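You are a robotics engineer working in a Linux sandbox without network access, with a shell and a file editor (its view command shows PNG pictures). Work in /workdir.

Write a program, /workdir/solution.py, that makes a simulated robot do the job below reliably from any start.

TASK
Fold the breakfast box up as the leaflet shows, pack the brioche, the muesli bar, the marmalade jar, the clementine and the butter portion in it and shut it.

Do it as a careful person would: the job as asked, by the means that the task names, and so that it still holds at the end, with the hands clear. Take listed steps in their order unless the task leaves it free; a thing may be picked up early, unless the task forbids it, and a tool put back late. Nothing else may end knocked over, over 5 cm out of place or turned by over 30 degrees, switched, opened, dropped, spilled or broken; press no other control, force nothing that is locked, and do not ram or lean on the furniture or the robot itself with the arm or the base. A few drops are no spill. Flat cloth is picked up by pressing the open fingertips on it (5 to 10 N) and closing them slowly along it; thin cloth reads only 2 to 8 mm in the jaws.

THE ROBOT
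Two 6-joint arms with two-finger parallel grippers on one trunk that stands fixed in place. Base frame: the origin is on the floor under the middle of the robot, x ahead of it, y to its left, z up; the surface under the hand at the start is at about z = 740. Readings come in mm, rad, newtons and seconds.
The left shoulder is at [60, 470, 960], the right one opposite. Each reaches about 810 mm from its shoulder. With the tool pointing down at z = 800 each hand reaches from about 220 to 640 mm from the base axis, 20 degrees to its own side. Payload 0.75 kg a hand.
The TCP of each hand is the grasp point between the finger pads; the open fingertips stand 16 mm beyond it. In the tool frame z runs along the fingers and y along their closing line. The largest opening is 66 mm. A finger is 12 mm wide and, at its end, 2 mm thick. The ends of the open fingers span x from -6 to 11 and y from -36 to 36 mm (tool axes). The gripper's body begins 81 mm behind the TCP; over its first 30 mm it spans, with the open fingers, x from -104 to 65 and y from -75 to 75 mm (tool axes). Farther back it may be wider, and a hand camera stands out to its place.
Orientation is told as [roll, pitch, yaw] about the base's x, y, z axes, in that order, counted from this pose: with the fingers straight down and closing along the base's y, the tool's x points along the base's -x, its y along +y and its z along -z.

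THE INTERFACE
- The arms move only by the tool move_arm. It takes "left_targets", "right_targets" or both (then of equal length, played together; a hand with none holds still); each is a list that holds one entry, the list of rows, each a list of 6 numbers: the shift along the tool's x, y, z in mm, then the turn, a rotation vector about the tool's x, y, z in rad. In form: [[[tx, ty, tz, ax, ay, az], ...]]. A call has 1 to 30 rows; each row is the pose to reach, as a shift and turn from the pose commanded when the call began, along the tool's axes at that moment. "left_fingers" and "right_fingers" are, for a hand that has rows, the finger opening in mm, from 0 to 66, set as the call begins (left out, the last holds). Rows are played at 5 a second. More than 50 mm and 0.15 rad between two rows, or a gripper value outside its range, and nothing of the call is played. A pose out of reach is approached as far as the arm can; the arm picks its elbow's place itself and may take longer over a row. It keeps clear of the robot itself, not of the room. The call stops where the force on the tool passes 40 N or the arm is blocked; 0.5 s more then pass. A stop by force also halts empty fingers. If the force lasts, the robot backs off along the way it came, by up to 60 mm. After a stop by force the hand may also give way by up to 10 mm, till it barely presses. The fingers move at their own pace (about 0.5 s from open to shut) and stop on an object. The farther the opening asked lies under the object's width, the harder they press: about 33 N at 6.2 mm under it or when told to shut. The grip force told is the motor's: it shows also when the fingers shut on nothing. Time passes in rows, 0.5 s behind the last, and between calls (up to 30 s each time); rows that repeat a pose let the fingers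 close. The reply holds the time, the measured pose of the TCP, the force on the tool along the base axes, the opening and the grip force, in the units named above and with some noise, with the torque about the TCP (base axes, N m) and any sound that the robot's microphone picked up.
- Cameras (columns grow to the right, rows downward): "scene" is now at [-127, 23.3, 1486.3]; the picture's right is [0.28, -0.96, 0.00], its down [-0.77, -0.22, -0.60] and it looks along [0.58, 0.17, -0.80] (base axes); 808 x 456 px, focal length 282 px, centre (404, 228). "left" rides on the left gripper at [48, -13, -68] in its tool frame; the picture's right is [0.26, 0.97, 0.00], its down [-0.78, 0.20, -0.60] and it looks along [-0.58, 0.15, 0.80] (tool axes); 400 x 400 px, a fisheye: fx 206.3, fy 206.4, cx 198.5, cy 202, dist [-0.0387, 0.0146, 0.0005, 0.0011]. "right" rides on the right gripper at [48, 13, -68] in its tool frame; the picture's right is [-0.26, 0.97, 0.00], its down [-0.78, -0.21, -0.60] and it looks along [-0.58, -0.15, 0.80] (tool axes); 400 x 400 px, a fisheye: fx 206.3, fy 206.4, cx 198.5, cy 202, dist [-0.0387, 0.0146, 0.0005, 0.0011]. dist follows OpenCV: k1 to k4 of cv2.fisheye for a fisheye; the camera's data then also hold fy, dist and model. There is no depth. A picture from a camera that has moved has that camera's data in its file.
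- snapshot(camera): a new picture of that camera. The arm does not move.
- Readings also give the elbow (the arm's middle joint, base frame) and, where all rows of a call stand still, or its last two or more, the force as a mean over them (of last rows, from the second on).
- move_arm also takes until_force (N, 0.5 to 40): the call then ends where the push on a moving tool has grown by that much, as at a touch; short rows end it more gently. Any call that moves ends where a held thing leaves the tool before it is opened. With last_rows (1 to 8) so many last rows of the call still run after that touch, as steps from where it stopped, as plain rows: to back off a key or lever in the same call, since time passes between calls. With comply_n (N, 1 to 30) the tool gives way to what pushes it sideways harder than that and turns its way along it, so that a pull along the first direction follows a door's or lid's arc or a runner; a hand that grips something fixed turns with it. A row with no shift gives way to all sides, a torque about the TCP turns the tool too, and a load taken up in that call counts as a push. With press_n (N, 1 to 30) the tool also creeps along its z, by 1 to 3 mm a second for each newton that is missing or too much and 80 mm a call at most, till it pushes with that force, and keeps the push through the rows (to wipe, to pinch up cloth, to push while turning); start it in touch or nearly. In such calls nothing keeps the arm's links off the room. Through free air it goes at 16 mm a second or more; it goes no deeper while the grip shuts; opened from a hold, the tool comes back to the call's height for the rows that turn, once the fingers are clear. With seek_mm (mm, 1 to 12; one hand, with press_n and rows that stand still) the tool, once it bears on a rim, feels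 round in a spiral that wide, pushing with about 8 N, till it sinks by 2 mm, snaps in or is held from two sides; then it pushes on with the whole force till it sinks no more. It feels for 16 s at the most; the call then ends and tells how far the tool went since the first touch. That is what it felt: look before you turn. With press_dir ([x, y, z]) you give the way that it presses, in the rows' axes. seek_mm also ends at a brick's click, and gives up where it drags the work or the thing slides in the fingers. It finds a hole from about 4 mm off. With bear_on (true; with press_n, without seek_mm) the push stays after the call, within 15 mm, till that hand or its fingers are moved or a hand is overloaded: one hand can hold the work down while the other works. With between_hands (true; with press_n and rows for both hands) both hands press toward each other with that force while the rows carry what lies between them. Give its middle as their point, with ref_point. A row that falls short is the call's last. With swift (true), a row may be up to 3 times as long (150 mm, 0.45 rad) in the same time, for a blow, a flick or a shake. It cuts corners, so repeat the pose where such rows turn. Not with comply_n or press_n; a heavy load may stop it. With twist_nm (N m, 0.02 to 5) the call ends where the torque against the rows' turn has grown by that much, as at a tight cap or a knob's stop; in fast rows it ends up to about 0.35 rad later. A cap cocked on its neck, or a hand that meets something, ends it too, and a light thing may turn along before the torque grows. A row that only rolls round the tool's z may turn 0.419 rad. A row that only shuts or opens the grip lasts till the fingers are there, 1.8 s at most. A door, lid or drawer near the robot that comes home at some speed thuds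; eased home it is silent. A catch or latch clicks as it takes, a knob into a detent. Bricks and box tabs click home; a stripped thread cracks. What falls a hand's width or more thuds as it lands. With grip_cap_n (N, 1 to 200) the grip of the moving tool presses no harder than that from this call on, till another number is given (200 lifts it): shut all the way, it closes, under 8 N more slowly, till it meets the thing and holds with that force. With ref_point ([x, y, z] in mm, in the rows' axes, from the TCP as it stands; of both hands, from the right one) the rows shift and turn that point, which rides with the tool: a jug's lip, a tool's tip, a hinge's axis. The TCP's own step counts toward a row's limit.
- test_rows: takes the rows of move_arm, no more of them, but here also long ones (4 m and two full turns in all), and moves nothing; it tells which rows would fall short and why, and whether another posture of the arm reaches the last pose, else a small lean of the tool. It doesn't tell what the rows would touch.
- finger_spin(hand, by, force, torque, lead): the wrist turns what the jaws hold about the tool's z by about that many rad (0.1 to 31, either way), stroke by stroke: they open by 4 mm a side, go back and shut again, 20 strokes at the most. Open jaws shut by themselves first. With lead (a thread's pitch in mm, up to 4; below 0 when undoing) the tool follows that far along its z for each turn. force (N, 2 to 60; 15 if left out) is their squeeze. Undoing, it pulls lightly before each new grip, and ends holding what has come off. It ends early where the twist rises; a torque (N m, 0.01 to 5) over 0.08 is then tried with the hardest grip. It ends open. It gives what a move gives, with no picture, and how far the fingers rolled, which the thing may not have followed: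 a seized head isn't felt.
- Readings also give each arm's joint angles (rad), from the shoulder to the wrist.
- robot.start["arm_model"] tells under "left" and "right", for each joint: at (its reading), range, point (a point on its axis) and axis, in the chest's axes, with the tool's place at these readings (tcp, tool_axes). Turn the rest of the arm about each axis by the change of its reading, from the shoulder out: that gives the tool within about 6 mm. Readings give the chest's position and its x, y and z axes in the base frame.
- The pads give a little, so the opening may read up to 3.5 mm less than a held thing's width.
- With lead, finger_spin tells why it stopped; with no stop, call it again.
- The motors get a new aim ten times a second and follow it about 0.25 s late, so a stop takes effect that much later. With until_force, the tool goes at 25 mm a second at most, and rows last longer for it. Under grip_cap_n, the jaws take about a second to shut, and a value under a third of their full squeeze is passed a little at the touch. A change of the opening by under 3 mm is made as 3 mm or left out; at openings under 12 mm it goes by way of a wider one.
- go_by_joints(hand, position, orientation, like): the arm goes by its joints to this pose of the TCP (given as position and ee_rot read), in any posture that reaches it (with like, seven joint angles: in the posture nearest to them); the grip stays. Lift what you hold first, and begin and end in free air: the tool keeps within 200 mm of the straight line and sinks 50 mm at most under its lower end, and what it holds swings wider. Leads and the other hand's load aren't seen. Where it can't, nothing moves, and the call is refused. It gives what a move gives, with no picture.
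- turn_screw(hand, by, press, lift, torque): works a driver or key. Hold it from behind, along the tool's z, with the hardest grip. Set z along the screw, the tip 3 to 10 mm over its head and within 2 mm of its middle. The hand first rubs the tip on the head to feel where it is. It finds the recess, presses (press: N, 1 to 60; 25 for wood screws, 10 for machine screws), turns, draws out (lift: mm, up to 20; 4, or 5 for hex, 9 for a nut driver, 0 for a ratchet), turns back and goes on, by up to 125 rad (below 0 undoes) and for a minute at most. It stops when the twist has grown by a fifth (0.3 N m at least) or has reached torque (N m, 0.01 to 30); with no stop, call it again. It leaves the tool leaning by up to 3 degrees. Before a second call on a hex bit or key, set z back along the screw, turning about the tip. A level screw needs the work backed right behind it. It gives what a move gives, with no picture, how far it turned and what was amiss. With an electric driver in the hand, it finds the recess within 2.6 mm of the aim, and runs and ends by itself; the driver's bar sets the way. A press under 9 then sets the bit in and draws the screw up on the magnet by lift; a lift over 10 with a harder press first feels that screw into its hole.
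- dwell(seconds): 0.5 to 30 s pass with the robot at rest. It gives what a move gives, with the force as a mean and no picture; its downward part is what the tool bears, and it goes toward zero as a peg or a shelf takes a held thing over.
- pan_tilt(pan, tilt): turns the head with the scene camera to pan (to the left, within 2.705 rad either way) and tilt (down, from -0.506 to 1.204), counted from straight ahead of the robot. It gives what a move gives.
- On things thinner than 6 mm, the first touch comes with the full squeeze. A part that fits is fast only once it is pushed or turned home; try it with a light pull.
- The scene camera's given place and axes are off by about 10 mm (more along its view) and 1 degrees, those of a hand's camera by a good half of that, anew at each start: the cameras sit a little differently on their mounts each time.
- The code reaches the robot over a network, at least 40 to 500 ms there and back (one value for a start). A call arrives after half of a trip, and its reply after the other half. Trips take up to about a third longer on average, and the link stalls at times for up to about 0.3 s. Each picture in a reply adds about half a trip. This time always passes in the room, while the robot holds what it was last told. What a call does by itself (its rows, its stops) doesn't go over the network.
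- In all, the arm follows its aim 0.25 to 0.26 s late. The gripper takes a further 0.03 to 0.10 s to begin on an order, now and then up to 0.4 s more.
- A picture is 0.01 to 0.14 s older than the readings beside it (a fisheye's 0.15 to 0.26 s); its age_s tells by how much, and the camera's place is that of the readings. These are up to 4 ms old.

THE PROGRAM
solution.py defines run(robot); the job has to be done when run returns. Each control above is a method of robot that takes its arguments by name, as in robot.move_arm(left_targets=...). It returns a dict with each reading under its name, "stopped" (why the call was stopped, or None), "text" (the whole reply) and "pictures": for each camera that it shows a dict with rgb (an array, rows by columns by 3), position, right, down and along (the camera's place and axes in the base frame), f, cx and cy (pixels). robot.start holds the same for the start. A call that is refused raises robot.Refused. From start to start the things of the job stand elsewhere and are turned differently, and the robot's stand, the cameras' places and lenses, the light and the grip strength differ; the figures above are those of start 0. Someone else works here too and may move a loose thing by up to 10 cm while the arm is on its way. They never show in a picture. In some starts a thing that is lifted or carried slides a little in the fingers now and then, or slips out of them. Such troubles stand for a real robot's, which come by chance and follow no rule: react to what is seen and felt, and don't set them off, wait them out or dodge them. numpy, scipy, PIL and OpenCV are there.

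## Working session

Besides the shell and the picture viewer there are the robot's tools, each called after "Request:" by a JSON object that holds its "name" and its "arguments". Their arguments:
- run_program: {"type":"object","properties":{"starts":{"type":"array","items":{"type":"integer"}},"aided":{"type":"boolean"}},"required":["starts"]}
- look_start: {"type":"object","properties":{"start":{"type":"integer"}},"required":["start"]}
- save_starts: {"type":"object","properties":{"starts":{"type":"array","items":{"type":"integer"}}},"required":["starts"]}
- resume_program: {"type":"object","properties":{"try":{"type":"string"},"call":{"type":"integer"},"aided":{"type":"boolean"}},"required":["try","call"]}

Start 0 reads:
time_s: 0.0
left_position: [392.4, 220.9, 1003.4]
left_ee_rot: [0.007, 0.014, -0.002]
left_contact_force: [0.6, 0.2, 0.4]
left_torque: [0.03, 0.0, -0.04]
left_opening: 66.1
left_finger_force: 0.0
left_joint angles: [0.642, 0.211, 0.0, 1.487, 0.002, 1.461, 0.639]
left_elbow: [157.1, 398.0, 1241.1]
right_position: [284.0, -48.3, 1059.4]
right_ee_rot: [-0.016, 0.009, 0.005]
right_contact_force: [0.4, -0.6, 0.6]
right_torque: [-0.01, 0.0, 0.01]
right_opening: 66.1
right_finger_force: 0.0
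right_joint angles: [1.082, 0.461, 0.0, 0.918, 0.0, 1.78, 1.077]
right_elbow: [148.0, -305.1, 1202.1]
chest position: [0.1, -0.0, 959.9]
chest axes: [[1.0, 0.0, 0.0], [0.0, 1.0, 0.0], [0.0, 0.0, 1.0]]
head pan, tilt: [0.283, 0.923]
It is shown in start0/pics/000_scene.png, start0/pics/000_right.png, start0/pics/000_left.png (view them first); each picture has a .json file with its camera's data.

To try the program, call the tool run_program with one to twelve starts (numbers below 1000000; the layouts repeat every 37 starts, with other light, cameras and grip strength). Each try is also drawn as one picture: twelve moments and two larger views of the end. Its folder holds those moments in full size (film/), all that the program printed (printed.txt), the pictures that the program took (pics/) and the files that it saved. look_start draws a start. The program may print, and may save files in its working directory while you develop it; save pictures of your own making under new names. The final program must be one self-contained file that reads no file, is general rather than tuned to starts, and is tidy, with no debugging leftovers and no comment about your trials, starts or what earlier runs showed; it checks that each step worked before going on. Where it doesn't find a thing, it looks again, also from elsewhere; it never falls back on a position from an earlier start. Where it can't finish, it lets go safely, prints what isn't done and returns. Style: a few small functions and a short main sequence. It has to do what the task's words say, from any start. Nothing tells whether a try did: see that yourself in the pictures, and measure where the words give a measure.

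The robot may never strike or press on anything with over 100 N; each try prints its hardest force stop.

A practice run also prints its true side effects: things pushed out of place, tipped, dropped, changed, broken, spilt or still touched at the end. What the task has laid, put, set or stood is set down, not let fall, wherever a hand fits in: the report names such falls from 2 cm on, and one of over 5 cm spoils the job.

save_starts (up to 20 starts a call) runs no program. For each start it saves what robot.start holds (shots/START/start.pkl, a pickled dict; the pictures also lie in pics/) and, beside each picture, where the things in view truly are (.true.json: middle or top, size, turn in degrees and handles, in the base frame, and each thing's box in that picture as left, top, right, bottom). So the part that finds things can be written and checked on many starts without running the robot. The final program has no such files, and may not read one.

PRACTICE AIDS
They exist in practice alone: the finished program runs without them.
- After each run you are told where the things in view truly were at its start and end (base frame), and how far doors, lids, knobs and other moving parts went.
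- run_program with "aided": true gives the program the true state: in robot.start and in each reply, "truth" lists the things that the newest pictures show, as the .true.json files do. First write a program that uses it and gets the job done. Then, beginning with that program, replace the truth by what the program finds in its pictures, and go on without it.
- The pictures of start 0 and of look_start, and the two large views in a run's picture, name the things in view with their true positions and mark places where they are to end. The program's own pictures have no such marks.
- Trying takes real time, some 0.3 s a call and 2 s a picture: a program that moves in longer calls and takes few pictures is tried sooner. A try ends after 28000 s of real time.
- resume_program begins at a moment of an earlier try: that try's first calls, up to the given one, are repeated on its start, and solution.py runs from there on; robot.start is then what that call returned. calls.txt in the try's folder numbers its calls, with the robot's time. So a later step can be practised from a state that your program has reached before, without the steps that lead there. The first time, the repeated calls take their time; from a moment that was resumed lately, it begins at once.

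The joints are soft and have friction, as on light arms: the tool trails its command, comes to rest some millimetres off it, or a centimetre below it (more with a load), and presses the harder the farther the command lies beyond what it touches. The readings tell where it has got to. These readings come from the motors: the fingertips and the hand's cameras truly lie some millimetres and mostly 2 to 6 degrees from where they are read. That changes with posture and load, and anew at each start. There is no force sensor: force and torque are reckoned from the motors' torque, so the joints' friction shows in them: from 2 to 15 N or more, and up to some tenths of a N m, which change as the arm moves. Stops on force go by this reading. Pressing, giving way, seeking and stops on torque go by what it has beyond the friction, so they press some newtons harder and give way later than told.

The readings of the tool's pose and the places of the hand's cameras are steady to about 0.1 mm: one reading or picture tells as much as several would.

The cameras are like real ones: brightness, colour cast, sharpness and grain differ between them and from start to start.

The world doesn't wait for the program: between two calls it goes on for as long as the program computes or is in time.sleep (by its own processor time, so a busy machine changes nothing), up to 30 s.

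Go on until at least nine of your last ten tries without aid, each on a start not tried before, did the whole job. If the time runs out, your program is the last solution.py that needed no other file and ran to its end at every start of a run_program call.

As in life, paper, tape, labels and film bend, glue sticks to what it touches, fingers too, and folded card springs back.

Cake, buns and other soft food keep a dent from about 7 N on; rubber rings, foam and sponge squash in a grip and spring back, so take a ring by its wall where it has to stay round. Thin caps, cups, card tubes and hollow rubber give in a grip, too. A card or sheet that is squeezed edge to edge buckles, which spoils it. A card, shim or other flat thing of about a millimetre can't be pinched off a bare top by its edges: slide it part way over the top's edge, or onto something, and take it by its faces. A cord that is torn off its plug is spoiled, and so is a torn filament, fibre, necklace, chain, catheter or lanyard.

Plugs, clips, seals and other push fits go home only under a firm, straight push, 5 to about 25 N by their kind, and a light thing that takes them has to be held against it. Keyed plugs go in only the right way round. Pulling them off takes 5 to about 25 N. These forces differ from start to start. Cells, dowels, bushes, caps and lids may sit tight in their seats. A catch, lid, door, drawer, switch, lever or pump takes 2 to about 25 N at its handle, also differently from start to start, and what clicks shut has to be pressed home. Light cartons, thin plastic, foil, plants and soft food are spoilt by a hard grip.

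```bash
cd /workdir; ls -laR . | head -50; cat start0/pics/*.json; nproc; free -g; python3 -c "import sys, numpy, scipy, cv2, PIL; print(sys.version, numpy.__version__, scipy.__version__, cv2.__version__, PIL.__version__)"; pip list 2>/dev/null
```

```text
.:
total 16
drwxr-xr-x  4 agent agent 4096 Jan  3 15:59 .
drwxr-xr-x 22 root  root  4096 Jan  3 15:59 ..
drwxr-xr-x  2 agent agent 4096 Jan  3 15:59 pics
drwxr-xr-x  3 agent agent 4096 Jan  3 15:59 start0

./pics:
total 8
drwxr-xr-x 2 agent agent 4096 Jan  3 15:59 .
drwxr-xr-x 4 agent agent 4096 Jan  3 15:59 ..

./start0:
total 12
drwxr-xr-x 3 agent agent 4096 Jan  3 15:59 .
drwxr-xr-x 4 agent agent 4096 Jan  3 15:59 ..
drwxr-xr-x 2 agent agent 4096 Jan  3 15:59 pics

./start0/pics:
total 1004
drwxr-xr-x 2 agent agent   4096 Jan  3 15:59 .
drwxr-xr-x 3 agent agent   4096 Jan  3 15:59 ..
-rw-r--r-- 1 agent agent    272 Jan  1  1970 000_left.json
-rw-r--r-- 1 agent agent 211568 Jan  1  1970 000_left.png
-rw-r--r-- 1 agent agent    272 Jan  1  1970 000_right.json
-rw-r--r-- 1 agent agent 214591 Jan  1  1970 000_right.png
-rw-r--r-- 1 agent agent    195 Jan  1  1970 000_scene.json
-rw-r--r-- 1 agent agent 574005 Jan  1  1970 000_scene.png
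{"position": [346.3, 207.5, 1070.7], "right": [-0.2543, 0.9671, 0.0093], "down": [0.7826, 0.2001, 0.5895], "along": [0.5682, 0.1572, -0.8078], "f": 206.3, "cx": 198.5, "cy": 202.0, "fy": 206.4, "dist": [-0.0387, 0.0146, 0.0005, 0.0011], "model": "fisheye", "age_s": 0.204}{"position": [237.6, -34.0, 1127.7], "right": [0.2511, 0.9678, -0.0169], "down": [0.78, -0.1919, 0.5955], "along": [0.5731, -0.1627, -0.8032], "f": 206.3, "cx": 198.5, "cy": 202.0, "fy": 206.4, "dist": [-0.0387, 0.0146, 0.0005, 0.0011], "model": "fisheye", "age_s": 0.199}{"position": [-127.0, 23.3, 1486.3], "right": [0.2797, -0.9601, 0.0], "down": [-0.7655, -0.223, -0.6035], "along": [0.5794, 0.1688, -0.7973], "f": 281.9, "cx": 404.0, "cy": 228.0, "age_s": 0.131}2
               total        used        free      shared  buff/cache   available
Mem:               3           0           3           0           0           3
Swap:              0           0           0
3.13.15 (main, Aug  5 2026, 12:25:43) [GCC 15.3.0] 2.3.5 1.16.1 4.12.0 12.3.0
```

View /workdir/start0/pics/000_scene.png

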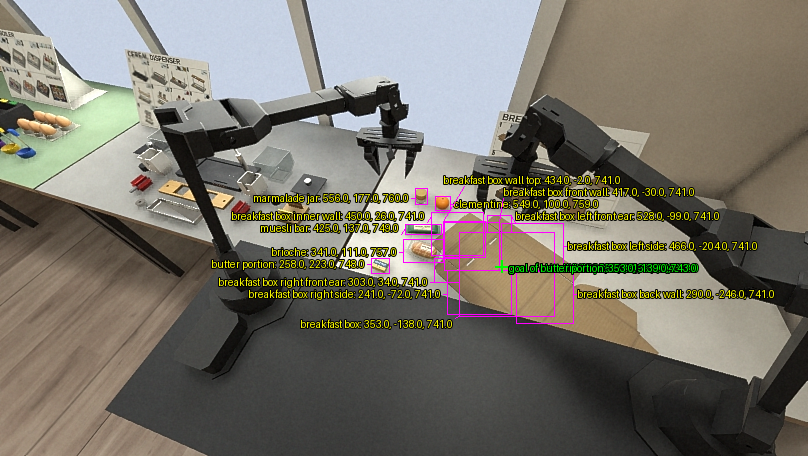

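View /workdir/start0/pics/000_right.png

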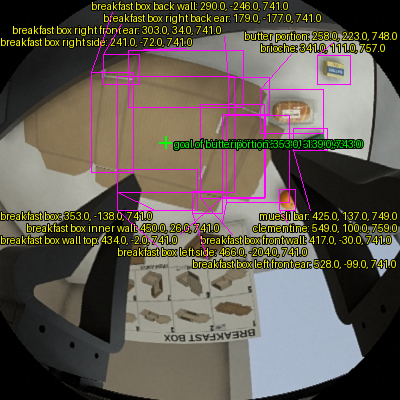

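View /workdir/start0/pics/000_left.png

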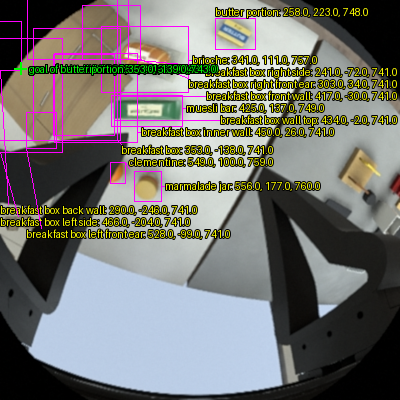

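Request:
{"name": "save_starts", "arguments": {"starts": [0,1,2,3,4,5,6,7,8,9,10,11,12,13,14,15,16,17,18,19]}}

```text
shots/0: start.pkl, pics/000_scene.true.json, pics/000_right.true.json, pics/000_left.true.json
shots/1: start.pkl, pics/000_scene.true.json, pics/000_right.true.json, pics/000_left.true.json
shots/2: start.pkl, pics/000_scene.true.json, pics/000_right.true.json, pics/000_left.true.json
shots/3: start.pkl, pics/000_scene.true.json, pics/000_right.true.json, pics/000_left.true.json
shots/4: start.pkl, pics/000_scene.true.json, pics/000_right.true.json, pics/000_left.true.json
shots/5: start.pkl, pics/000_scene.true.json, pics/000_right.true.json, pics/000_left.true.json
shots/6: start.pkl, pics/000_scene.true.json, pics/000_right.true.json, pics/000_left.true.json
shots/7: start.pkl, pics/000_scene.true.json, pics/000_right.true.json, pics/000_left.true.json
shots/8: start.pkl, pics/000_scene.true.json, pics/000_right.true.json, pics/000_left.true.json
shots/9: start.pkl, pics/000_scene.true.json, pics/000_right.true.json, pics/000_left.true.json
shots/10: start.pkl, pics/000_scene.true.json, pics/000_right.true.json, pics/000_left.true.json
shots/11: start.pkl, pics/000_scene.true.json, pics/000_right.true.json, pics/000_left.true.json
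shots/12: start.pkl, pics/000_scene.true.json, pics/000_right.true.json, pics/000_left.true.json
shots/13: start.pkl, pics/000_scene.true.json, pics/000_right.true.json, pics/000_left.true.json
shots/14: start.pkl, pics/000_scene.true.json, pics/000_right.true.json, pics/000_left.true.json
shots/15: start.pkl, pics/000_scene.true.json, pics/000_right.true.json, pics/000_left.true.json
shots/16: start.pkl, pics/000_scene.true.json, pics/000_right.true.json, pics/000_left.true.json
shots/17: start.pkl, pics/000_scene.true.json, pics/000_right.true.json, pics/000_left.true.json
shots/18: start.pkl, pics/000_scene.true.json, pics/000_right.true.json, pics/000_left.true.json
shots/19: start.pkl, pics/000_scene.true.json, pics/000_right.true.json, pics/000_left.true.json
```

```bash
cd /workdir; ls -la shots/0 shots/0/pics; cat shots/0/pics/000_scene.true.json; echo; python3 -c "
import pickle
d=pickle.load(open('shots/0/start.pkl','rb'))
for k,v in d.items():
    if k=='pictures':
        for c,p in v.items(): print(c,{a:(b if a!='rgb' else b.shape) for a,b in p.items()})
    else: print(k,repr(v))
"
```

```text
shots/0:
total 2036
drwxr-xr-x  3 agent agent    4096 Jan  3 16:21 .
drwxr-xr-x 22 agent agent    4096 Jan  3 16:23 ..
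drwxr-xr-x  2 agent agent    4096 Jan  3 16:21 pics
-rw-r--r--  1 agent agent 2070250 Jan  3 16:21 start.pkl

shots/0/pics:
total 984
drwxr-xr-x 2 agent agent   4096 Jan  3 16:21 .
drwxr-xr-x 3 agent agent   4096 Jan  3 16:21 ..
-rw-r--r-- 1 agent agent    272 Jan  1  1970 000_left.json
-rw-r--r-- 1 agent agent 191443 Jan  1  1970 000_left.png
-rw-r--r-- 1 agent agent   3200 Jan  1  1970 000_left.true.json
-rw-r--r-- 1 agent agent    272 Jan  1  1970 000_right.json
-rw-r--r-- 1 agent agent 200909 Jan  1  1970 000_right.png
-rw-r--r-- 1 agent agent   3215 Jan  1  1970 000_right.true.json
-rw-r--r-- 1 agent agent    195 Jan  1  1970 000_scene.json
-rw-r--r-- 1 agent agent 574473 Jan  1  1970 000_scene.png
-rw-r--r-- 1 agent agent   3225 Jan  1  1970 000_scene.true.json
{"time_s": 0.0, "things": [{"name": "breakfast box", "centre": [353.0, -138.0, 741.0], "size": [203.0, 193.0, 3.0], "yaw": 149.0, "tilt": 0, "foot_top_z": [740.0, 743.0], "box": [459, 232, 554, 316]}, {"name": "brioche", "centre": [341.0, 111.0, 757.0], "size": [115.0, 52.0, 34.0], "yaw": -94.0, "tilt": 0, "foot_top_z": [740.0, 774.0], "box": [403, 239, 443, 262]}, {"name": "breakfast box inside", "top": [353.0, -139.0, 743.0], "size": [176.0, 156.0], "yaw": 149.0}, {"name": "muesli bar", "centre": [425.0, 137.0, 749.0], "size": [115.0, 33.0, 18.0], "yaw": -75.0, "tilt": 0, "foot_top_z": [740.0, 758.0], "box": [405, 224, 441, 234]}, {"name": "marmalade jar", "centre": [556.0, 177.0, 760.0], "size": [40.0, 40.0, 40.0], "yaw": 20.0, "tilt": 0, "foot_top_z": [740.0, 780.0], "box": [415, 188, 427, 204]}, {"name": "clementine", "centre": [549.0, 100.0, 759.0], "size": [52.0, 51.0, 38.0], "yaw": 31.0, "tilt": 1, "foot_top_z": [739.0, 779.0], "box": [435, 196, 450, 210]}, {"name": "butter portion", "centre": [258.0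, 223.0, 748.0], "size": [44.0, 32.0, 16.0], "yaw": -97.0, "tilt": 0, "foot_top_z": [740.0, 756.0], "box": [371, 258, 389, 273]}, {"name": "breakfast box right side", "centre": [241.0, -72.0, 741.0], "moves": "turns", "axis": [0.51, 0.86, 0.0], "pivot": [266.0, -86.0, 741.0], "now": 0.0, "shut_open": [90.0, 0.0], "box": [447, 270, 511, 314]}, {"name": "breakfast box right front ear", "centre": [303.0, 34.0, 741.0], "handles": [[319.0, 51.0, 741.0]], "moves": "turns", "axis": [0.86, -0.51, 0.0], "pivot": [288.0, 9.0, 741.0], "now": -0.0, "shut_open": [90.0, 0.0], "box": [434, 258, 459, 282]}, {"name": "breakfast box inner wall", "centre": [450.0, 26.0, 741.0], "handles": [[461.0, 44.0, 741.0]], "moves": "turns", "axis": [0.86, -0.51, 0.0], "pivot": [435.0, 1.0, 741.0], "now": -0.0, "shut_open": [90.0, 0.0], "box": [431, 212, 483, 255]}, {"name": "breakfast box front wall", "centre": [417.0, -30.0, 741.0], "moves": "turns", "axis": [0.86, -0.51, 0.0], "pivot": [403.0, -55.0, 741.0], "now": -0.0, "shut_open": [90.0, 0.0], "box": [444, 222, 499, 270]}, {"name": "breakfast box wall top", "centre": [434.0, -2.0, 741.0], "moves": "turns", "axis": [0.86, -0.51, 0.0], "pivot": [432.0, -5.0, 741.0], "now": -0.0, "shut_open": [90.0, 0.0], "box": [443, 221, 485, 257]}, {"name": "breakfast box right back ear", "centre": [179.0, -177.0, 741.0], "handles": [[171.0, -199.0, 741.0]], "moves": "turns", "axis": [-0.86, 0.51, 0.0], "pivot": [193.0, -152.0, 741.0], "now": 0.0, "shut_open": [90.0, 0.0]}, {"name": "breakfast box back wall", "centre": [290.0, -246.0, 741.0], "moves": "turns", "axis": [-0.86, 0.51, 0.0], "pivot": [304.0, -221.0, 741.0], "now": -0.0, "shut_open": [90.0, 0.0], "box": [516, 271, 573, 323]}, {"name": "breakfast box left side", "centre": [466.0, -204.0, 741.0], "moves":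 "turns", "axis": [-0.51, -0.86, 0.0], "pivot": [441.0, -190.0, 741.0], "now": 0.0, "shut_open": [90.0, 0.0], "box": [501, 223, 563, 270]}, {"name": "breakfast box left front ear", "centre": [528.0, -99.0, 741.0], "handles": [[530.0, -73.0, 741.0]], "moves": "turns", "axis": [0.86, -0.51, 0.0], "pivot": [514.0, -124.0, 741.0], "now": -0.0, "shut_open": [90.0, 0.0], "box": [487, 215, 511, 232]}]}
stopped None
text 'time_s: 0.0\nleft_position: [392.4, 220.9, 1003.4]\nleft_ee_rot: [0.007, 0.014, -0.002]\nleft_contact_force: [0.6, 0.2, 0.4]\nleft_torque: [0.03, 0.0, -0.04]\nleft_opening: 66.1\nleft_finger_force: 0.0\nleft_joint angles: [0.642, 0.211, 0.0, 1.487, 0.002, 1.461, 0.639]\nleft_elbow: [157.1, 398.0, 1241.1]\nright_position: [284.0, -48.3, 1059.4]\nright_ee_rot: [-0.016, 0.009, 0.005]\nright_contact_force: [0.4, -0.6, 0.6]\nright_torque: [-0.01, 0.0, 0.01]\nright_opening: 66.1\nright_finger_force: 0.0\nright_joint angles: [1.082, 0.461, 0.0, 0.918, 0.0, 1.78, 1.077]\nright_elbow: [148.0, -305.1, 1202.1]\nchest position: [0.1, -0.0, 959.9]\nchest axes: [[1.0, 0.0, 0.0], [0.0, 1.0, 0.0], [0.0, 0.0, 1.0]]\nhead pan, tilt: [0.283, 0.923]'
time_s 0.0
left_position [392.4, 220.9, 1003.4]
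left_ee_rot [0.007, 0.014, -0.002]
left_contact_force [0.6, 0.2, 0.4]
left_torque [0.03, 0.0, -0.04]
left_opening 66.1
left_finger_force 0.0
left_joint angles [0.642, 0.211, 0.0, 1.487, 0.002, 1.461, 0.639]
left_elbow [157.1, 398.0, 1241.1]
right_position [284.0, -48.3, 1059.4]
right_ee_rot [-0.016, 0.009, 0.005]
right_contact_force [0.4, -0.6, 0.6]
right_torque [-0.01, 0.0, 0.01]
right_opening 66.1
right_finger_force 0.0
right_joint angles [1.082, 0.461, 0.0, 0.918, 0.0, 1.78, 1.077]
right_elbow [148.0, -305.1, 1202.1]
chest position [0.1, -0.0, 959.9]
chest axes [[1.0, 0.0, 0.0], [0.0, 1.0, 0.0], [0.0, 0.0, 1.0]]
head pan, tilt [0.283, 0.923]
scene {'position': array([-127. ,   23.3, 1486.3]), 'right': array([ 0.2797, -0.9601,  0.    ]), 'down': array([-0.7655, -0.223 , -0.6035]), 'along': array([ 0.5794,  0.1688, -0.7973]), 'f': 281.9, 'cx': 404.0, 'cy': 228.0, 'age_s': 0.131, 'rgb': (456, 808, 3)}
right {'position': array([ 237.6,  -34. , 1127.7]), 'right': array([ 0.2511,  0.9678, -0.0169]), 'down': array([ 0.78  , -0.1919,  0.5955]), 'along': array([ 0.5731, -0.1627, -0.8032]), 'f': 206.3, 'cx': 198.5, 'cy': 202.0, 'fy': 206.4, 'dist': array([-0.0387,  0.0146,  0.0005,  0.0011]), 'model': 'fisheye', 'age_s': 0.199, 'rgb': (400, 400, 3)}
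left {'position': array([ 346.3,  207.5, 1070.7]), 'right': array([-0.2543,  0.9671,  0.0093]), 'down': array([0.7826, 0.2001, 0.5895]), 'along': array([ 0.5682,  0.1572, -0.8078]), 'f': 206.3, 'cx': 198.5, 'cy': 202.0, 'fy': 206.4, 'dist': array([-0.0387,  0.0146,  0.0005,  0.0011]), 'model': 'fisheye', 'age_s': 0.204, 'rgb': (400, 400, 3)}
arm_model {'left': {'at': [0.64176, 0.21031, 0.0, 1.48632, 0.00227, 1.46084, 0.63844], 'range': [[-3.05433, 3.05433], [-1.81514, 1.22173], [0.0, 0.0], [0.03491, 3.10669], [-3.05433, 3.05433], [-1.8326, 2.19911], [-3.05433, 3.05433]], 'point': [[60.0, 470.0, -48.0], [60.0, 470.0, 0.0], [60.0, 470.0, 0.0], [156.8, 397.6, 281.0], [315.8, 278.9, 255.8], [395.3, 219.5, 243.3], [393.8, 220.3, 138.5]], 'axis': [[0.0, 0.0, -1.0], [0.5986, 0.8011, 0.0], [0.0, 0.0, 0.0], [0.5986, 0.8011, 0.0], [-0.7947, 0.5938, 0.1256], [0.5983, 0.8012, -0.0023], [0.0142, -0.0077, 0.9999]], 'slides': [False, False, False, False, False, False, False], 'tcp': [392.5, 221.0, 43.5], 'tool_axes': [[-0.9999, 0.0021, 0.0135], [0.0022, 1.0, 0.0077], [-0.0134, 0.0077, -0.9999]]}, 'right': {'at': [1.08228, 0.46077, 0.0, 0.91857, 0.0007, 1.77989, 1.07704], 'range': [[-3.05433, 3.05433], [-1.81514, 1.22173], [0.0, 0.0], [0.03491, 3.10669], [-3.05433, 3.05433], [-1.8326, 2.19911], [-3.05433, 3.05433]], 'point': [[60.0, -470.0, -48.1], [60.0, -470.0, 0.0], [60.0, -470.0, 0.0], [147.7, -305.1, 242.2], [239.8, -131.7, 280.3], [285.9, -45.0, 299.3], [285.0, -46.6, 194.6]], 'axis': [[0.0, 0.0, 1.0], [-0.883, 0.4694, 0.0], [0.0, 0.0, 0.0], [-0.883, 0.4694, 0.0], [0.4608, 0.8669, 0.1903], [-0.8831, 0.4692, 0.0006], [-0.0088, -0.0153, -0.9998]], 'slides': [False, False, False, False, False, False, False], 'tcp': [284.2, -48.1, 99.6], 'tool_axes': [[-1.0, -0.0045, 0.0081], [-0.0047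, 0.9999, -0.0153], [-0.008, -0.0153, -0.9999]]}}
```

Request:
{"name": "save_starts", "arguments": {"starts": [20,21,22,23,24,25,26,27,28,29,30,31,32,33,34,35,36]}}

```text
shots/20: start.pkl, pics/000_scene.true.json, pics/000_right.true.json, pics/000_left.true.json
shots/21: start.pkl, pics/000_scene.true.json, pics/000_right.true.json, pics/000_left.true.json
shots/22: start.pkl, pics/000_scene.true.json, pics/000_right.true.json, pics/000_left.true.json
shots/23: start.pkl, pics/000_scene.true.json, pics/000_right.true.json, pics/000_left.true.json
shots/24: start.pkl, pics/000_scene.true.json, pics/000_right.true.json, pics/000_left.true.json
shots/25: start.pkl, pics/000_scene.true.json, pics/000_right.true.json, pics/000_left.true.json
shots/26: start.pkl, pics/000_scene.true.json, pics/000_right.true.json, pics/000_left.true.json
shots/27: start.pkl, pics/000_scene.true.json, pics/000_right.true.json, pics/000_left.true.json
shots/28: start.pkl, pics/000_scene.true.json, pics/000_right.true.json, pics/000_left.true.json
shots/29: start.pkl, pics/000_scene.true.json, pics/000_right.true.json, pics/000_left.true.json
shots/30: start.pkl, pics/000_scene.true.json, pics/000_right.true.json, pics/000_left.true.json
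shots/31: start.pkl, pics/000_scene.true.json, pics/000_right.true.json, pics/000_left.true.json
shots/32: start.pkl, pics/000_scene.true.json, pics/000_right.true.json, pics/000_left.true.json
shots/33: start.pkl, pics/000_scene.true.json, pics/000_right.true.json, pics/000_left.true.json
shots/34: start.pkl, pics/000_scene.true.json, pics/000_right.true.json, pics/000_left.true.json
shots/35: start.pkl, pics/000_scene.true.json, pics/000_right.true.json, pics/000_left.true.json
shots/36: start.pkl, pics/000_scene.true.json, pics/000_right.true.json, pics/000_left.true.json
```

```bash
cd /workdir; ls; python3 -c "
import json,pickle
for s in range(37):
    th={}
    for c in ['scene','left','right']:
        for t in json.load(open(f'shots/{s}/pics/000_{c}.true.json'))['things']: th[t['name']]=t
    d=pickle.load(open(f'shots/{s}/start.pkl','rb'))
    o=f'{s:2d} '
    for n in ['breakfast box','brioche','muesli bar','marmalade jar','clementine','butter portion']:
        t=th.get(n)
        o+= (f\"{n[:4]} {t['centre'][0]:.0f},{t['centre'][1]:.0f},{t['centre'][2]:.0f} y{t['yaw']:.0f} {[int(x) for x in t['size']]} | \" if t else n[:4]+' none | ')
    print(o)
    print('     ',d['left_position'],d['right_position'],d['head pan, tilt'],d['chest position'],[n for n in th if not n.startswith('breakfast') and n not in ['brioche','muesli bar','marmalade jar','clementine','butter portion']])
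"
```

```text
pics
shots
start0
 0 brea 353,-138,741 y149 [203, 193, 3] | brio 341,111,757 y-94 [115, 52, 34] | mues 425,137,749 y-75 [115, 33, 18] | marm 556,177,760 y20 [40, 40, 40] | clem 549,100,759 y31 [52, 51, 38] | butt 258,223,748 y-97 [44, 32, 16] | 
      [392.4, 220.9, 1003.4] [284.0, -48.3, 1059.4] [0.283, 0.923] [0.1, -0.0, 959.9] []
 1 brea 452,-145,741 y169 [203, 193, 3] | brio 305,127,757 y-62 [115, 52, 34] | mues 440,258,749 y-86 [115, 33, 18] | marm 509,284,760 y15 [40, 40, 40] | clem 574,181,759 y60 [52, 51, 38] | butt 498,153,748 y16 [44, 32, 16] | 
      [417.4, 285.8, 1007.0] [343.2, -77.0, 995.6] [0.131, 1.035] [-0.1, 0.0, 960.0] []
 2 brea 338,-170,741 y-179 [203, 193, 3] | brio 429,167,757 y120 [115, 52, 34] | mues 643,125,749 y101 [115, 33, 18] | marm 527,84,760 y-26 [40, 40, 40] | clem 575,-78,759 y104 [52, 51, 38] | butt 275,125,748 y-152 [44, 32, 16] | 
      [326.5, 133.8, 1023.4] [324.6, -137.3, 1010.1] [0.164, 0.899] [-0.1, 0.0, 959.9] []
 3 brea 427,-372,741 y145 [203, 193, 3] | brio 413,128,757 y63 [115, 52, 34] | mues 468,-38,749 y115 [115, 33, 18] | marm 576,115,760 y137 [40, 40, 40] | clem 365,-37,759 y-173 [52, 51, 38] | butt 580,-35,748 y-107 [44, 32, 16] | 
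      [347.5, 57.9, 1029.9] [372.9, -251.0, 1038.6] [-0.086, 0.901] [-0.1, 0.1, 960.1] []
 4 brea 487,-150,741 y-169 [203, 193, 3] | brio 332,200,757 y72 [115, 52, 34] | mues 428,296,749 y-106 [115, 33, 18] | marm 603,285,760 y122 [40, 40, 40] | clem 690,212,759 y112 [52, 51, 38] | butt 554,146,748 y-4 [44, 32, 16] | 
      [442.0, 350.8, 991.9] [346.0, -65.0, 977.3] [0.009, 0.801] [-0.0, 0.0, 960.1] ['name card']
 5 brea 334,-258,741 y-179 [203, 193, 3] | brio 384,14,757 y-96 [115, 52, 34] | mues 463,160,749 y40 [115, 33, 18] | marm 603,-69,760 y-152 [40, 40, 40] | clem 302,114,759 y-75 [52, 51, 38] | butt 510,-24,748 y-29 [44, 32, 16] | 
      [285.6, 39.5, 1073.2] [346.1, -233.9, 1061.5] [-0.332, 1.122] [-0.0, 0.0, 959.9] []
 6 brea 347,-245,741 y138 [203, 193, 3] | brio 345,165,757 y-169 [115, 52, 34] | mues 577,59,749 y-81 [115, 33, 18] | marm 452,134,760 y44 [40, 40, 40] | clem 310,18,759 y129 [52, 51, 38] | butt 452,12,748 y73 [44, 32, 16] | 
      [277.3, 79.0, 1048.5] [354.3, -219.3, 1040.1] [-0.45, 0.993] [-0.1, -0.1, 960.0] []
 7 brea 435,-220,741 y-166 [203, 193, 3] | brio 386,236,757 y-118 [115, 52, 34] | mues 514,193,749 y66 [115, 33, 18] | marm 598,91,760 y16 [40, 40, 40] | clem 305,34,759 y-4 [52, 51, 38] | butt 303,155,748 y-69 [44, 32, 16] | 
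      [317.9, 155.3, 1049.9] [382.8, -162.2, 972.8] [0.091, 0.935] [-0.0, -0.1, 959.9] []
 8 brea 417,-275,741 y173 [203, 193, 3] | brio 323,23,757 y-36 [115, 52, 34] | mues 467,167,749 y-62 [115, 33, 18] | marm 573,77,760 y-77 [40, 40, 40] | clem 511,-9,759 y92 [52, 51, 38] | butt 294,124,748 y136 [44, 32, 16] | 
      [325.2, 137.6, 1059.8] [355.1, -218.8, 979.8] [-0.356, 1.124] [0.0, -0.0, 959.9] []
 9 brea 331,-234,741 y150 [203, 193, 3] | brio 566,-22,757 y-65 [115, 52, 34] | mues 305,159,749 y-2 [115, 33, 18] | marm 427,38,760 y-179 [40, 40, 40] | clem 290,43,759 y46 [52, 51, 38] | butt 413,117,748 y142 [44, 32, 16] | 
      [346.6, 65.4, 1022.0] [352.4, -224.1, 1061.8] [-0.065, 1.096] [-0.0, -0.2, 960.1] []
10 brea 264,-195,741 y165 [203, 193, 3] | brio 520,138,757 y-144 [115, 52, 34] | mues 335,146,749 y98 [115, 33, 18] | marm 547,-38,760 y106 [40, 40, 40] | clem 412,190,759 y159 [52, 51, 38] | butt 246,107,748 y156 [44, 32, 16] | 
      [307.2, 174.7, 1061.1] [320.5, -146.9, 1003.9] [-0.066, 0.983] [-0.1, -0.0, 959.8] []
11 brea 418,-91,741 y170 [203, 193, 3] | brio 334,310,757 y-150 [115, 52, 34] | mues 325,193,749 y157 [115, 33, 18] | marm 458,267,760 y-6 [40, 40, 40] | clem 586,126,759 y-39 [52, 51, 38] | butt 232,42,748 y-8 [44, 32, 16] | 
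      [390.0, 329.1, 1004.7] [342.9, -79.7, 977.7] [0.37, 0.871] [0.0, -0.1, 959.8] []
12 brea 323,-70,741 y-174 [203, 193, 3] | brio 386,334,757 y-118 [115, 52, 34] | mues 596,299,749 y87 [115, 33, 18] | marm 608,126,760 y90 [40, 40, 40] | clem 518,130,759 y10 [52, 51, 38] | butt 489,202,748 y21 [44, 32, 16] | 
      [361.8, 297.7, 1049.6] [340.9, -86.3, 974.8] [0.188, 0.824] [-0.0, -0.0, 960.0] []
13 brea 427,-178,741 y-180 [203, 193, 3] | brio 333,143,757 y28 [115, 52, 34] | mues 447,148,749 y-79 [115, 33, 18] | marm 568,164,760 y104 [40, 40, 40] | clem 578,85,759 y144 [52, 51, 38] | butt 249,5,748 y-146 [44, 32, 16] | 
      [331.7, 121.0, 1006.8] [393.8, -208.7, 984.7] [-0.295, 0.902] [-0.1, 0.0, 960.0] []
14 brea 383,-285,741 y-162 [203, 193, 3] | brio 333,151,757 y38 [115, 52, 34] | mues 450,67,749 y108 [115, 33, 18] | marm 569,118,760 y103 [40, 40, 40] | clem 539,-74,759 y-147 [52, 51, 38] | butt 334,17,748 y111 [44, 32, 16] | 
      [333.3, 113.0, 989.5] [457.9, -285.3, 979.3] [-0.031, 0.806] [-0.0, 0.1, 960.0] ['leaflet']
15 brea 354,-222,741 y152 [203, 193, 3] | brio 377,76,757 y-137 [115, 52, 34] | mues 452,243,749 y-176 [115, 33, 18] | marm 551,125,760 y99 [40, 40, 40] | clem 481,157,759 y93 [52, 51, 38] | butt 280,189,748 y55 [44, 32, 16] | 
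      [324.8, 137.0, 987.6] [275.7, -84.6, 1051.8] [-0.426, 0.888] [0.1, 0.1, 960.1] []
16 brea 409,-96,741 y161 [203, 193, 3] | brio 305,179,757 y-148 [115, 52, 34] | mues 596,196,749 y-47 [115, 33, 18] | marm 399,350,760 y-165 [40, 40, 40] | clem 500,303,759 y75 [52, 51, 38] | butt 490,191,748 y-84 [44, 32, 16] | 
      [417.8, 383.6, 987.0] [346.7, -59.8, 997.1] [0.087, 1.035] [0.1, -0.0, 960.0] []
17 brea 360,-182,741 y169 [203, 193, 3] | brio 480,138,757 y-50 [115, 52, 34] | mues 288,126,749 y88 [115, 33, 18] | marm 543,260,760 y-142 [40, 40, 40] | clem 375,284,759 y-52 [52, 51, 38] | butt 581,125,748 y34 [44, 32, 16] | 
      [329.4, 256.9, 1074.2] [345.5, -64.1, 1011.0] [-0.009, 0.974] [0.1, -0.0, 960.0] []
18 brea 370,-246,741 y156 [203, 193, 3] | brio 322,50,757 y-106 [115, 52, 34] | mues 396,57,749 y-90 [115, 33, 18] | marm 471,135,760 y-30 [40, 40, 40] | clem 621,-82,759 y-126 [52, 51, 38] | butt 365,205,748 y-7 [44, 32, 16] | 
      [276.5, 83.0, 1065.8] [340.7, -241.9, 1053.3] [-0.213, 0.962] [-0.0, 0.1, 960.1] []
19 brea 342,-70,741 y-169 [203, 193, 3] | brio 490,267,757 y38 [115, 52, 34] | mues 566,85,749 y7 [115, 33, 18] | marm 583,169,760 y-109 [40, 40, 40] | clem 623,247,759 y-2 [52, 51, 38] | butt 439,167,748 y92 [44, 32, 16] | 
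      [445.7, 297.0, 987.6] [336.8, -103.3, 1036.7] [0.274, 0.925] [0.2, -0.2, 960.1] []
20 brea 454,-276,741 y-160 [203, 193, 3] | brio 324,71,757 y-143 [115, 52, 34] | mues 622,163,749 y132 [115, 33, 18] | marm 561,-19,760 y44 [40, 40, 40] | clem 443,70,759 y37 [52, 51, 38] | butt 349,205,748 y155 [44, 32, 16] | 
      [337.1, 103.1, 1040.4] [413.9, -279.9, 1001.9] [0.169, 0.789] [0.0, 0.1, 960.0] []
21 brea 407,-193,741 y177 [203, 193, 3] | brio 589,277,757 y-18 [115, 52, 34] | mues 377,296,749 y-19 [115, 33, 18] | marm 437,172,760 y-49 [40, 40, 40] | clem 598,182,759 y-172 [52, 51, 38] | butt 511,112,748 y169 [44, 32, 16] | 
      [398.2, 286.0, 1042.7] [283.2, -52.3, 1049.7] [-0.079, 0.857] [0.1, 0.2, 960.1] []
22 brea 380,-331,741 y166 [203, 193, 3] | brio 354,172,757 y-27 [115, 52, 34] | mues 451,-13,749 y54 [115, 33, 18] | marm 580,3,760 y-98 [40, 40, 40] | clem 472,167,759 y-83 [52, 51, 38] | butt 221,26,748 y-37 [44, 32, 16] | 
      [282.5, 56.1, 1069.5] [348.5, -230.0, 1021.1] [-0.103, 1.047] [0.2, -0.1, 959.9] []
23 brea 326,-124,741 y170 [203, 193, 3] | brio 585,60,757 y-9 [115, 52, 34] | mues 499,195,749 y29 [115, 33, 18] | marm 380,283,760 y-49 [40, 40, 40] | clem 608,209,759 y6 [52, 51, 38] | butt 249,243,748 y108 [44, 32, 16] | 
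      [398.7, 304.5, 1021.6] [342.4, -82.9, 1014.8] [0.459, 1.052] [0.0, 0.1, 960.2] []
24 brea 406,-31,741 y157 [203, 193, 3] | brio 273,241,757 y-112 [115, 52, 34] | mues 464,245,749 y-6 [115, 33, 18] | marm 608,202,760 y-144 [40, 40, 40] | clem 612,114,759 y-157 [52, 51, 38] | butt 543,386,748 y-70 [44, 32, 16] | 
      [470.7, 365.1, 993.5] [348.0, -52.5, 989.5] [0.503, 0.82] [0.1, -0.0, 959.8] []
25 brea 379,-175,741 y-168 [203, 193, 3] | brio 342,240,757 y174 [115, 52, 34] | mues 370,100,749 y-168 [115, 33, 18] | marm 591,244,760 y-67 [40, 40, 40] | clem 520,116,759 y28 [52, 51, 38] | butt 505,250,748 y-15 [44, 32, 16] | 
      [312.5, 164.7, 1036.0] [279.2, -70.9, 1047.6] [0.054, 0.764] [-0.0, 0.0, 959.9] []
26 brea 423,-117,741 y168 [203, 193, 3] | brio 413,219,757 y-7 [115, 52, 34] | mues 411,337,749 y127 [115, 33, 18] | marm 664,177,760 y74 [40, 40, 40] | clem 554,393,759 y70 [52, 51, 38] | butt 271,197,748 y11 [44, 32, 16] | 
      [336.4, 247.7, 1065.9] [282.6, -57.6, 1062.6] [0.438, 0.888] [-0.1, 0.1, 960.0] []
27 brea 444,-135,741 y151 [203, 193, 3] | brio 430,244,757 y165 [115, 52, 34] | mues 661,137,749 y161 [115, 33, 18] | marm 343,110,760 y3 [40, 40, 40] | clem 560,228,759 y159 [52, 51, 38] | butt 452,152,748 y-124 [44, 32, 16] | 
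      [308.0, 173.9, 1068.5] [277.3, -77.0, 1034.4] [-0.113, 0.838] [0.0, -0.1, 960.0] []
28 brea 388,-158,741 y161 [203, 193, 3] | brio 304,268,757 y-50 [115, 52, 34] | mues 440,236,749 y-99 [115, 33, 18] | marm 461,119,760 y-98 [40, 40, 40] | clem 536,92,759 y-161 [52, 51, 38] | butt 527,223,748 y130 [44, 32, 16] | 
      [308.6, 172.9, 1064.7] [344.5, -71.0, 980.3] [-0.117, 0.915] [-0.0, -0.0, 959.9] []
29 brea 432,-232,741 y171 [203, 193, 3] | brio 317,50,757 y-101 [115, 52, 34] | mues 415,135,749 y89 [115, 33, 18] | marm 489,151,760 y106 [40, 40, 40] | clem 597,176,759 y-37 [52, 51, 38] | butt 271,152,748 y-176 [44, 32, 16] | 
      [381.4, 168.5, 987.4] [381.4, -167.6, 979.6] [0.04, 1.021] [-0.1, -0.2, 960.0] []
30 brea 364,-286,741 y152 [203, 193, 3] | brio 318,40,757 y83 [115, 52, 34] | mues 444,91,749 y109 [115, 33, 18] | marm 627,123,760 y-54 [40, 40, 40] | clem 531,-10,759 y-69 [52, 51, 38] | butt 407,-8,748 y-161 [44, 32, 16] | 
      [365.9, 666.1, 1039.8] [467.6, -351.6, 964.8] [-0.162, 1.019] [-0.0, -0.1, 960.2] ['paddle wheel', 'cereal chute', 'name card']
31 brea 419,-119,741 y-162 [203, 193, 3] | brio 455,224,757 y-90 [115, 52, 34] | mues 647,191,749 y-177 [115, 33, 18] | marm 519,369,760 y130 [40, 40, 40] | clem 317,364,759 y117 [52, 51, 38] | butt 259,217,748 y110 [44, 32, 16] | 
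      [432.1, 371.0, 970.5] [351.3, -22.9, 986.9] [-0.077, 0.92] [-0.1, -0.1, 959.9] []
32 brea 416,-218,741 y155 [203, 193, 3] | brio 309,101,757 y174 [115, 52, 34] | mues 481,190,749 y-75 [115, 33, 18] | marm 630,215,760 y-121 [40, 40, 40] | clem 588,85,759 y148 [52, 51, 38] | butt 279,12,748 y169 [44, 32, 16] | 
      [355.3, 219.5, 1015.7] [339.4, -91.3, 975.1] [0.147, 1.03] [-0.0, 0.1, 960.0] []
33 brea 360,-122,741 y-173 [203, 193, 3] | brio 311,176,757 y73 [115, 52, 34] | mues 549,118,749 y4 [115, 33, 18] | marm 570,228,760 y-117 [40, 40, 40] | clem 396,250,759 y-3 [52, 51, 38] | butt 497,183,748 y-64 [44, 32, 16] | 
      [399.6, 320.1, 970.5] [280.6, -67.0, 1064.9] [-0.07, 0.822] [0.1, -0.1, 959.9] []
34 brea 371,-163,741 y-165 [203, 193, 3] | brio 568,87,757 y-48 [115, 52, 34] | mues 575,221,749 y-150 [115, 33, 18] | marm 357,248,760 y-96 [40, 40, 40] | clem 537,323,759 y-110 [52, 51, 38] | butt 310,177,748 y-179 [44, 32, 16] | 
      [337.9, 245.9, 1061.4] [278.7, -72.1, 1030.8] [-0.216, 0.836] [-0.2, -0.0, 960.1] []
35 brea 432,-177,741 y-164 [203, 193, 3] | brio 327,107,757 y86 [115, 52, 34] | mues 444,116,749 y12 [115, 33, 18] | marm 604,47,760 y10 [40, 40, 40] | clem 466,262,759 y22 [52, 51, 38] | butt 243,132,748 y-105 [44, 32, 16] | 
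      [373.3, 186.3, 978.4] [338.6, -97.3, 988.3] [-0.178, 0.974] [-0.2, -0.0, 960.0] []
36 brea 425,-339,741 y177 [203, 193, 3] | brio 343,-73,757 y143 [115, 52, 34] | mues 612,-90,749 y-174 [115, 33, 18] | marm 545,87,760 y75 [40, 40, 40] | clem 475,-1,759 y-134 [52, 51, 38] | butt 685,-175,748 y64 [44, 32, 16] | 
      [386.9, 622.8, 933.6] [420.0, -334.2, 1052.0] [-0.182, 0.972] [0.0, -0.1, 960.0] ['paddle wheel', 'cereal chute', 'crumb pan', 'name card', 'cereal hopper', 'card holder']
```

```bash
cd /workdir; mkdir -p view; python3 -c "
from PIL import Image
for k in range(3):
    im=Image.new('RGB',(808*2,456*3))
    for i in range(6):
        s=k*6+i
        im.paste(Image.open(f'shots/{s}/pics/000_scene.png'),((i%2)*808,(i//2)*456))
    im.save(f'view/m{k}.png')
"
```

```text
(no output)
```

View /workdir/view/m0.png

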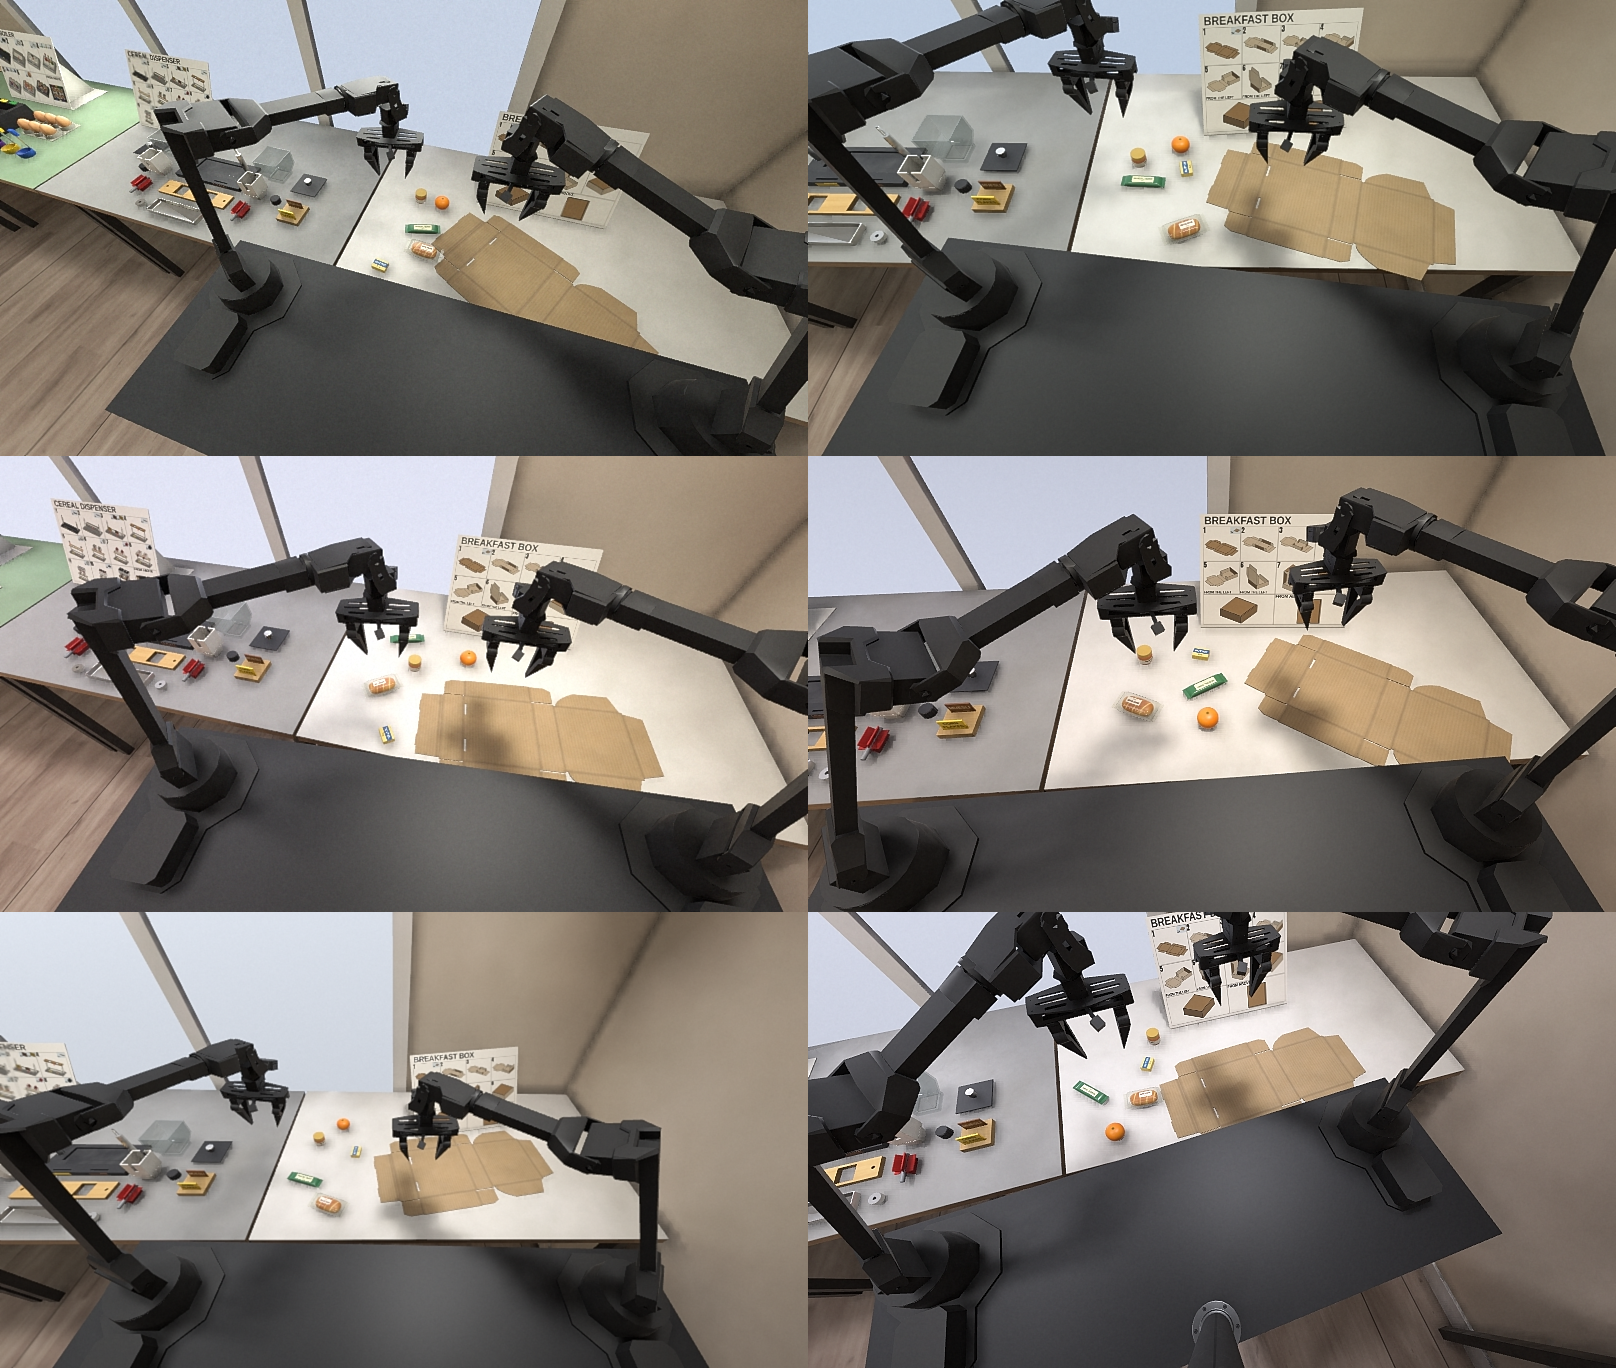

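```bash
cd /workdir; python3 -c "
import json,pickle
for s in [14,4,3]:
    th={}
    for c in ['scene','left','right']:
        for t in json.load(open(f'shots/{s}/pics/000_{c}.true.json'))['things']: th[t['name']]=t
    for n,t in th.items():
        t.pop('box',None)
        if s==14 or n in('leaflet',): print(s,t)
allt={}
for s in range(37):
    for c in ['scene','left','right']:
        for t in json.load(open(f'shots/{s}/pics/000_{c}.true.json'))['things']: allt.setdefault(t['name'],[]).append(s)
print({k:len(set(v)) for k,v in allt.items()})
"
python3 -c "
from PIL import Image
im=Image.open('shots/3/pics/000_scene.png').crop((380,40,580,190)).resize((1400,1050),Image.LANCZOS); im.save('view/a.png')"
```

```text
14 {'name': 'breakfast box', 'centre': [383.0, -285.0, 741.0], 'size': [203.0, 193.0, 3.0], 'yaw': -162.0, 'tilt': 0, 'foot_top_z': [740.0, 743.0]}
14 {'name': 'brioche', 'centre': [333.0, 151.0, 757.0], 'size': [115.0, 52.0, 34.0], 'yaw': 38.0, 'tilt': 0, 'foot_top_z': [740.0, 774.0]}
14 {'name': 'breakfast box inside', 'top': [383.0, -287.0, 743.0], 'size': [176.0, 156.0], 'yaw': -162.0}
14 {'name': 'muesli bar', 'centre': [450.0, 67.0, 749.0], 'size': [115.0, 33.0, 18.0], 'yaw': 108.0, 'tilt': 0, 'foot_top_z': [740.0, 758.0]}
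14 {'name': 'marmalade jar', 'centre': [569.0, 118.0, 760.0], 'size': [40.0, 40.0, 40.0], 'yaw': 103.0, 'tilt': 0, 'foot_top_z': [740.0, 780.0]}
14 {'name': 'clementine', 'centre': [539.0, -74.0, 759.0], 'size': [52.0, 51.0, 38.0], 'yaw': -147.0, 'tilt': 1, 'foot_top_z': [739.0, 779.0]}
14 {'name': 'butter portion', 'centre': [334.0, 17.0, 748.0], 'size': [44.0, 32.0, 16.0], 'yaw': 111.0, 'tilt': 0, 'foot_top_z': [740.0, 756.0]}
14 {'name': 'breakfast box left side', 'centre': [507.0, -246.0, 741.0], 'moves': 'turns', 'axis': [0.3, -0.95, 0.0], 'pivot': [479.0, -255.0, 741.0], 'now': 0.0, 'shut_open': [90.0, 0.0]}
14 {'name': 'breakfast box left back ear', 'centre': [544.0, -363.0, 741.0], 'handles': [[540.0, -388.0, 741.0]], 'moves': 'turns', 'axis': [-0.95, -0.3, 0.0], 'pivot': [536.0, -335.0, 741.0], 'now': 0.0, 'shut_open': [90.0, 0.0]}
14 {'name': 'breakfast box back wall', 'centre': [421.0, -405.0, 741.0], 'moves': 'turns', 'axis': [-0.95, -0.3, 0.0], 'pivot': [412.0, -377.0, 741.0], 'now': -0.0, 'shut_open': [90.0, 0.0]}
14 {'name': 'breakfast box left front ear', 'centre': [470.0, -129.0, 741.0], 'handles': [[453.0, -111.0, 741.0]], 'moves': 'turns', 'axis': [0.95, 0.3, 0.0], 'pivot': [480.0, -157.0, 741.0], 'now': -0.0, 'shut_open': [90.0, 0.0]}
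14 {'name': 'breakfast box front wall', 'centre': [345.0, -165.0, 741.0], 'moves': 'turns', 'axis': [0.95, 0.3, 0.0], 'pivot': [354.0, -193.0, 741.0], 'now': -0.0, 'shut_open': [90.0, 0.0]}
14 {'name': 'breakfast box wall top', 'centre': [335.0, -134.0, 741.0], 'moves': 'turns', 'axis': [0.95, 0.3, 0.0], 'pivot': [336.0, -138.0, 741.0], 'now': -0.0, 'shut_open': [90.0, 0.0]}
14 {'name': 'breakfast box right side', 'centre': [258.0, -325.0, 741.0], 'moves': 'turns', 'axis': [-0.3, 0.95, 0.0], 'pivot': [286.0, -316.0, 741.0], 'now': 0.0, 'shut_open': [90.0, 0.0]}
14 {'name': 'leaflet', 'centre': [737.0, -263.0, 873.0], 'size': [420.0, 193.0, 265.0], 'yaw': -99.0, 'tilt': 0, 'foot_top_z': [740.0, 1005.0]}
14 {'name': 'breakfast box right back ear', 'centre': [295.0, -441.0, 741.0], 'handles': [[306.0, -462.0, 741.0]], 'moves': 'turns', 'axis': [-0.95, -0.3, 0.0], 'pivot': [286.0, -414.0, 741.0], 'now': 0.0, 'shut_open': [90.0, 0.0]}
{'breakfast box': 37, 'brioche': 37, 'breakfast box inside': 37, 'muesli bar': 37, 'marmalade jar': 37, 'clementine': 37, 'butter portion': 37, 'breakfast box right side': 36, 'breakfast box right front ear': 33, 'breakfast box inner wall': 32, 'breakfast box front wall': 37, 'breakfast box wall top': 36, 'breakfast box right back ear': 31, 'breakfast box back wall': 36, 'breakfast box left side': 34, 'breakfast box left front ear': 30, 'name card': 3, 'breakfast box left back ear': 12, 'leaflet': 1, 'breakfast box lid': 2, 'breakfast box right lid wing': 2, 'paddle wheel': 2, 'cereal chute': 2, 'crumb pan': 1, 'cereal hopper': 1, 'card holder': 1}
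```

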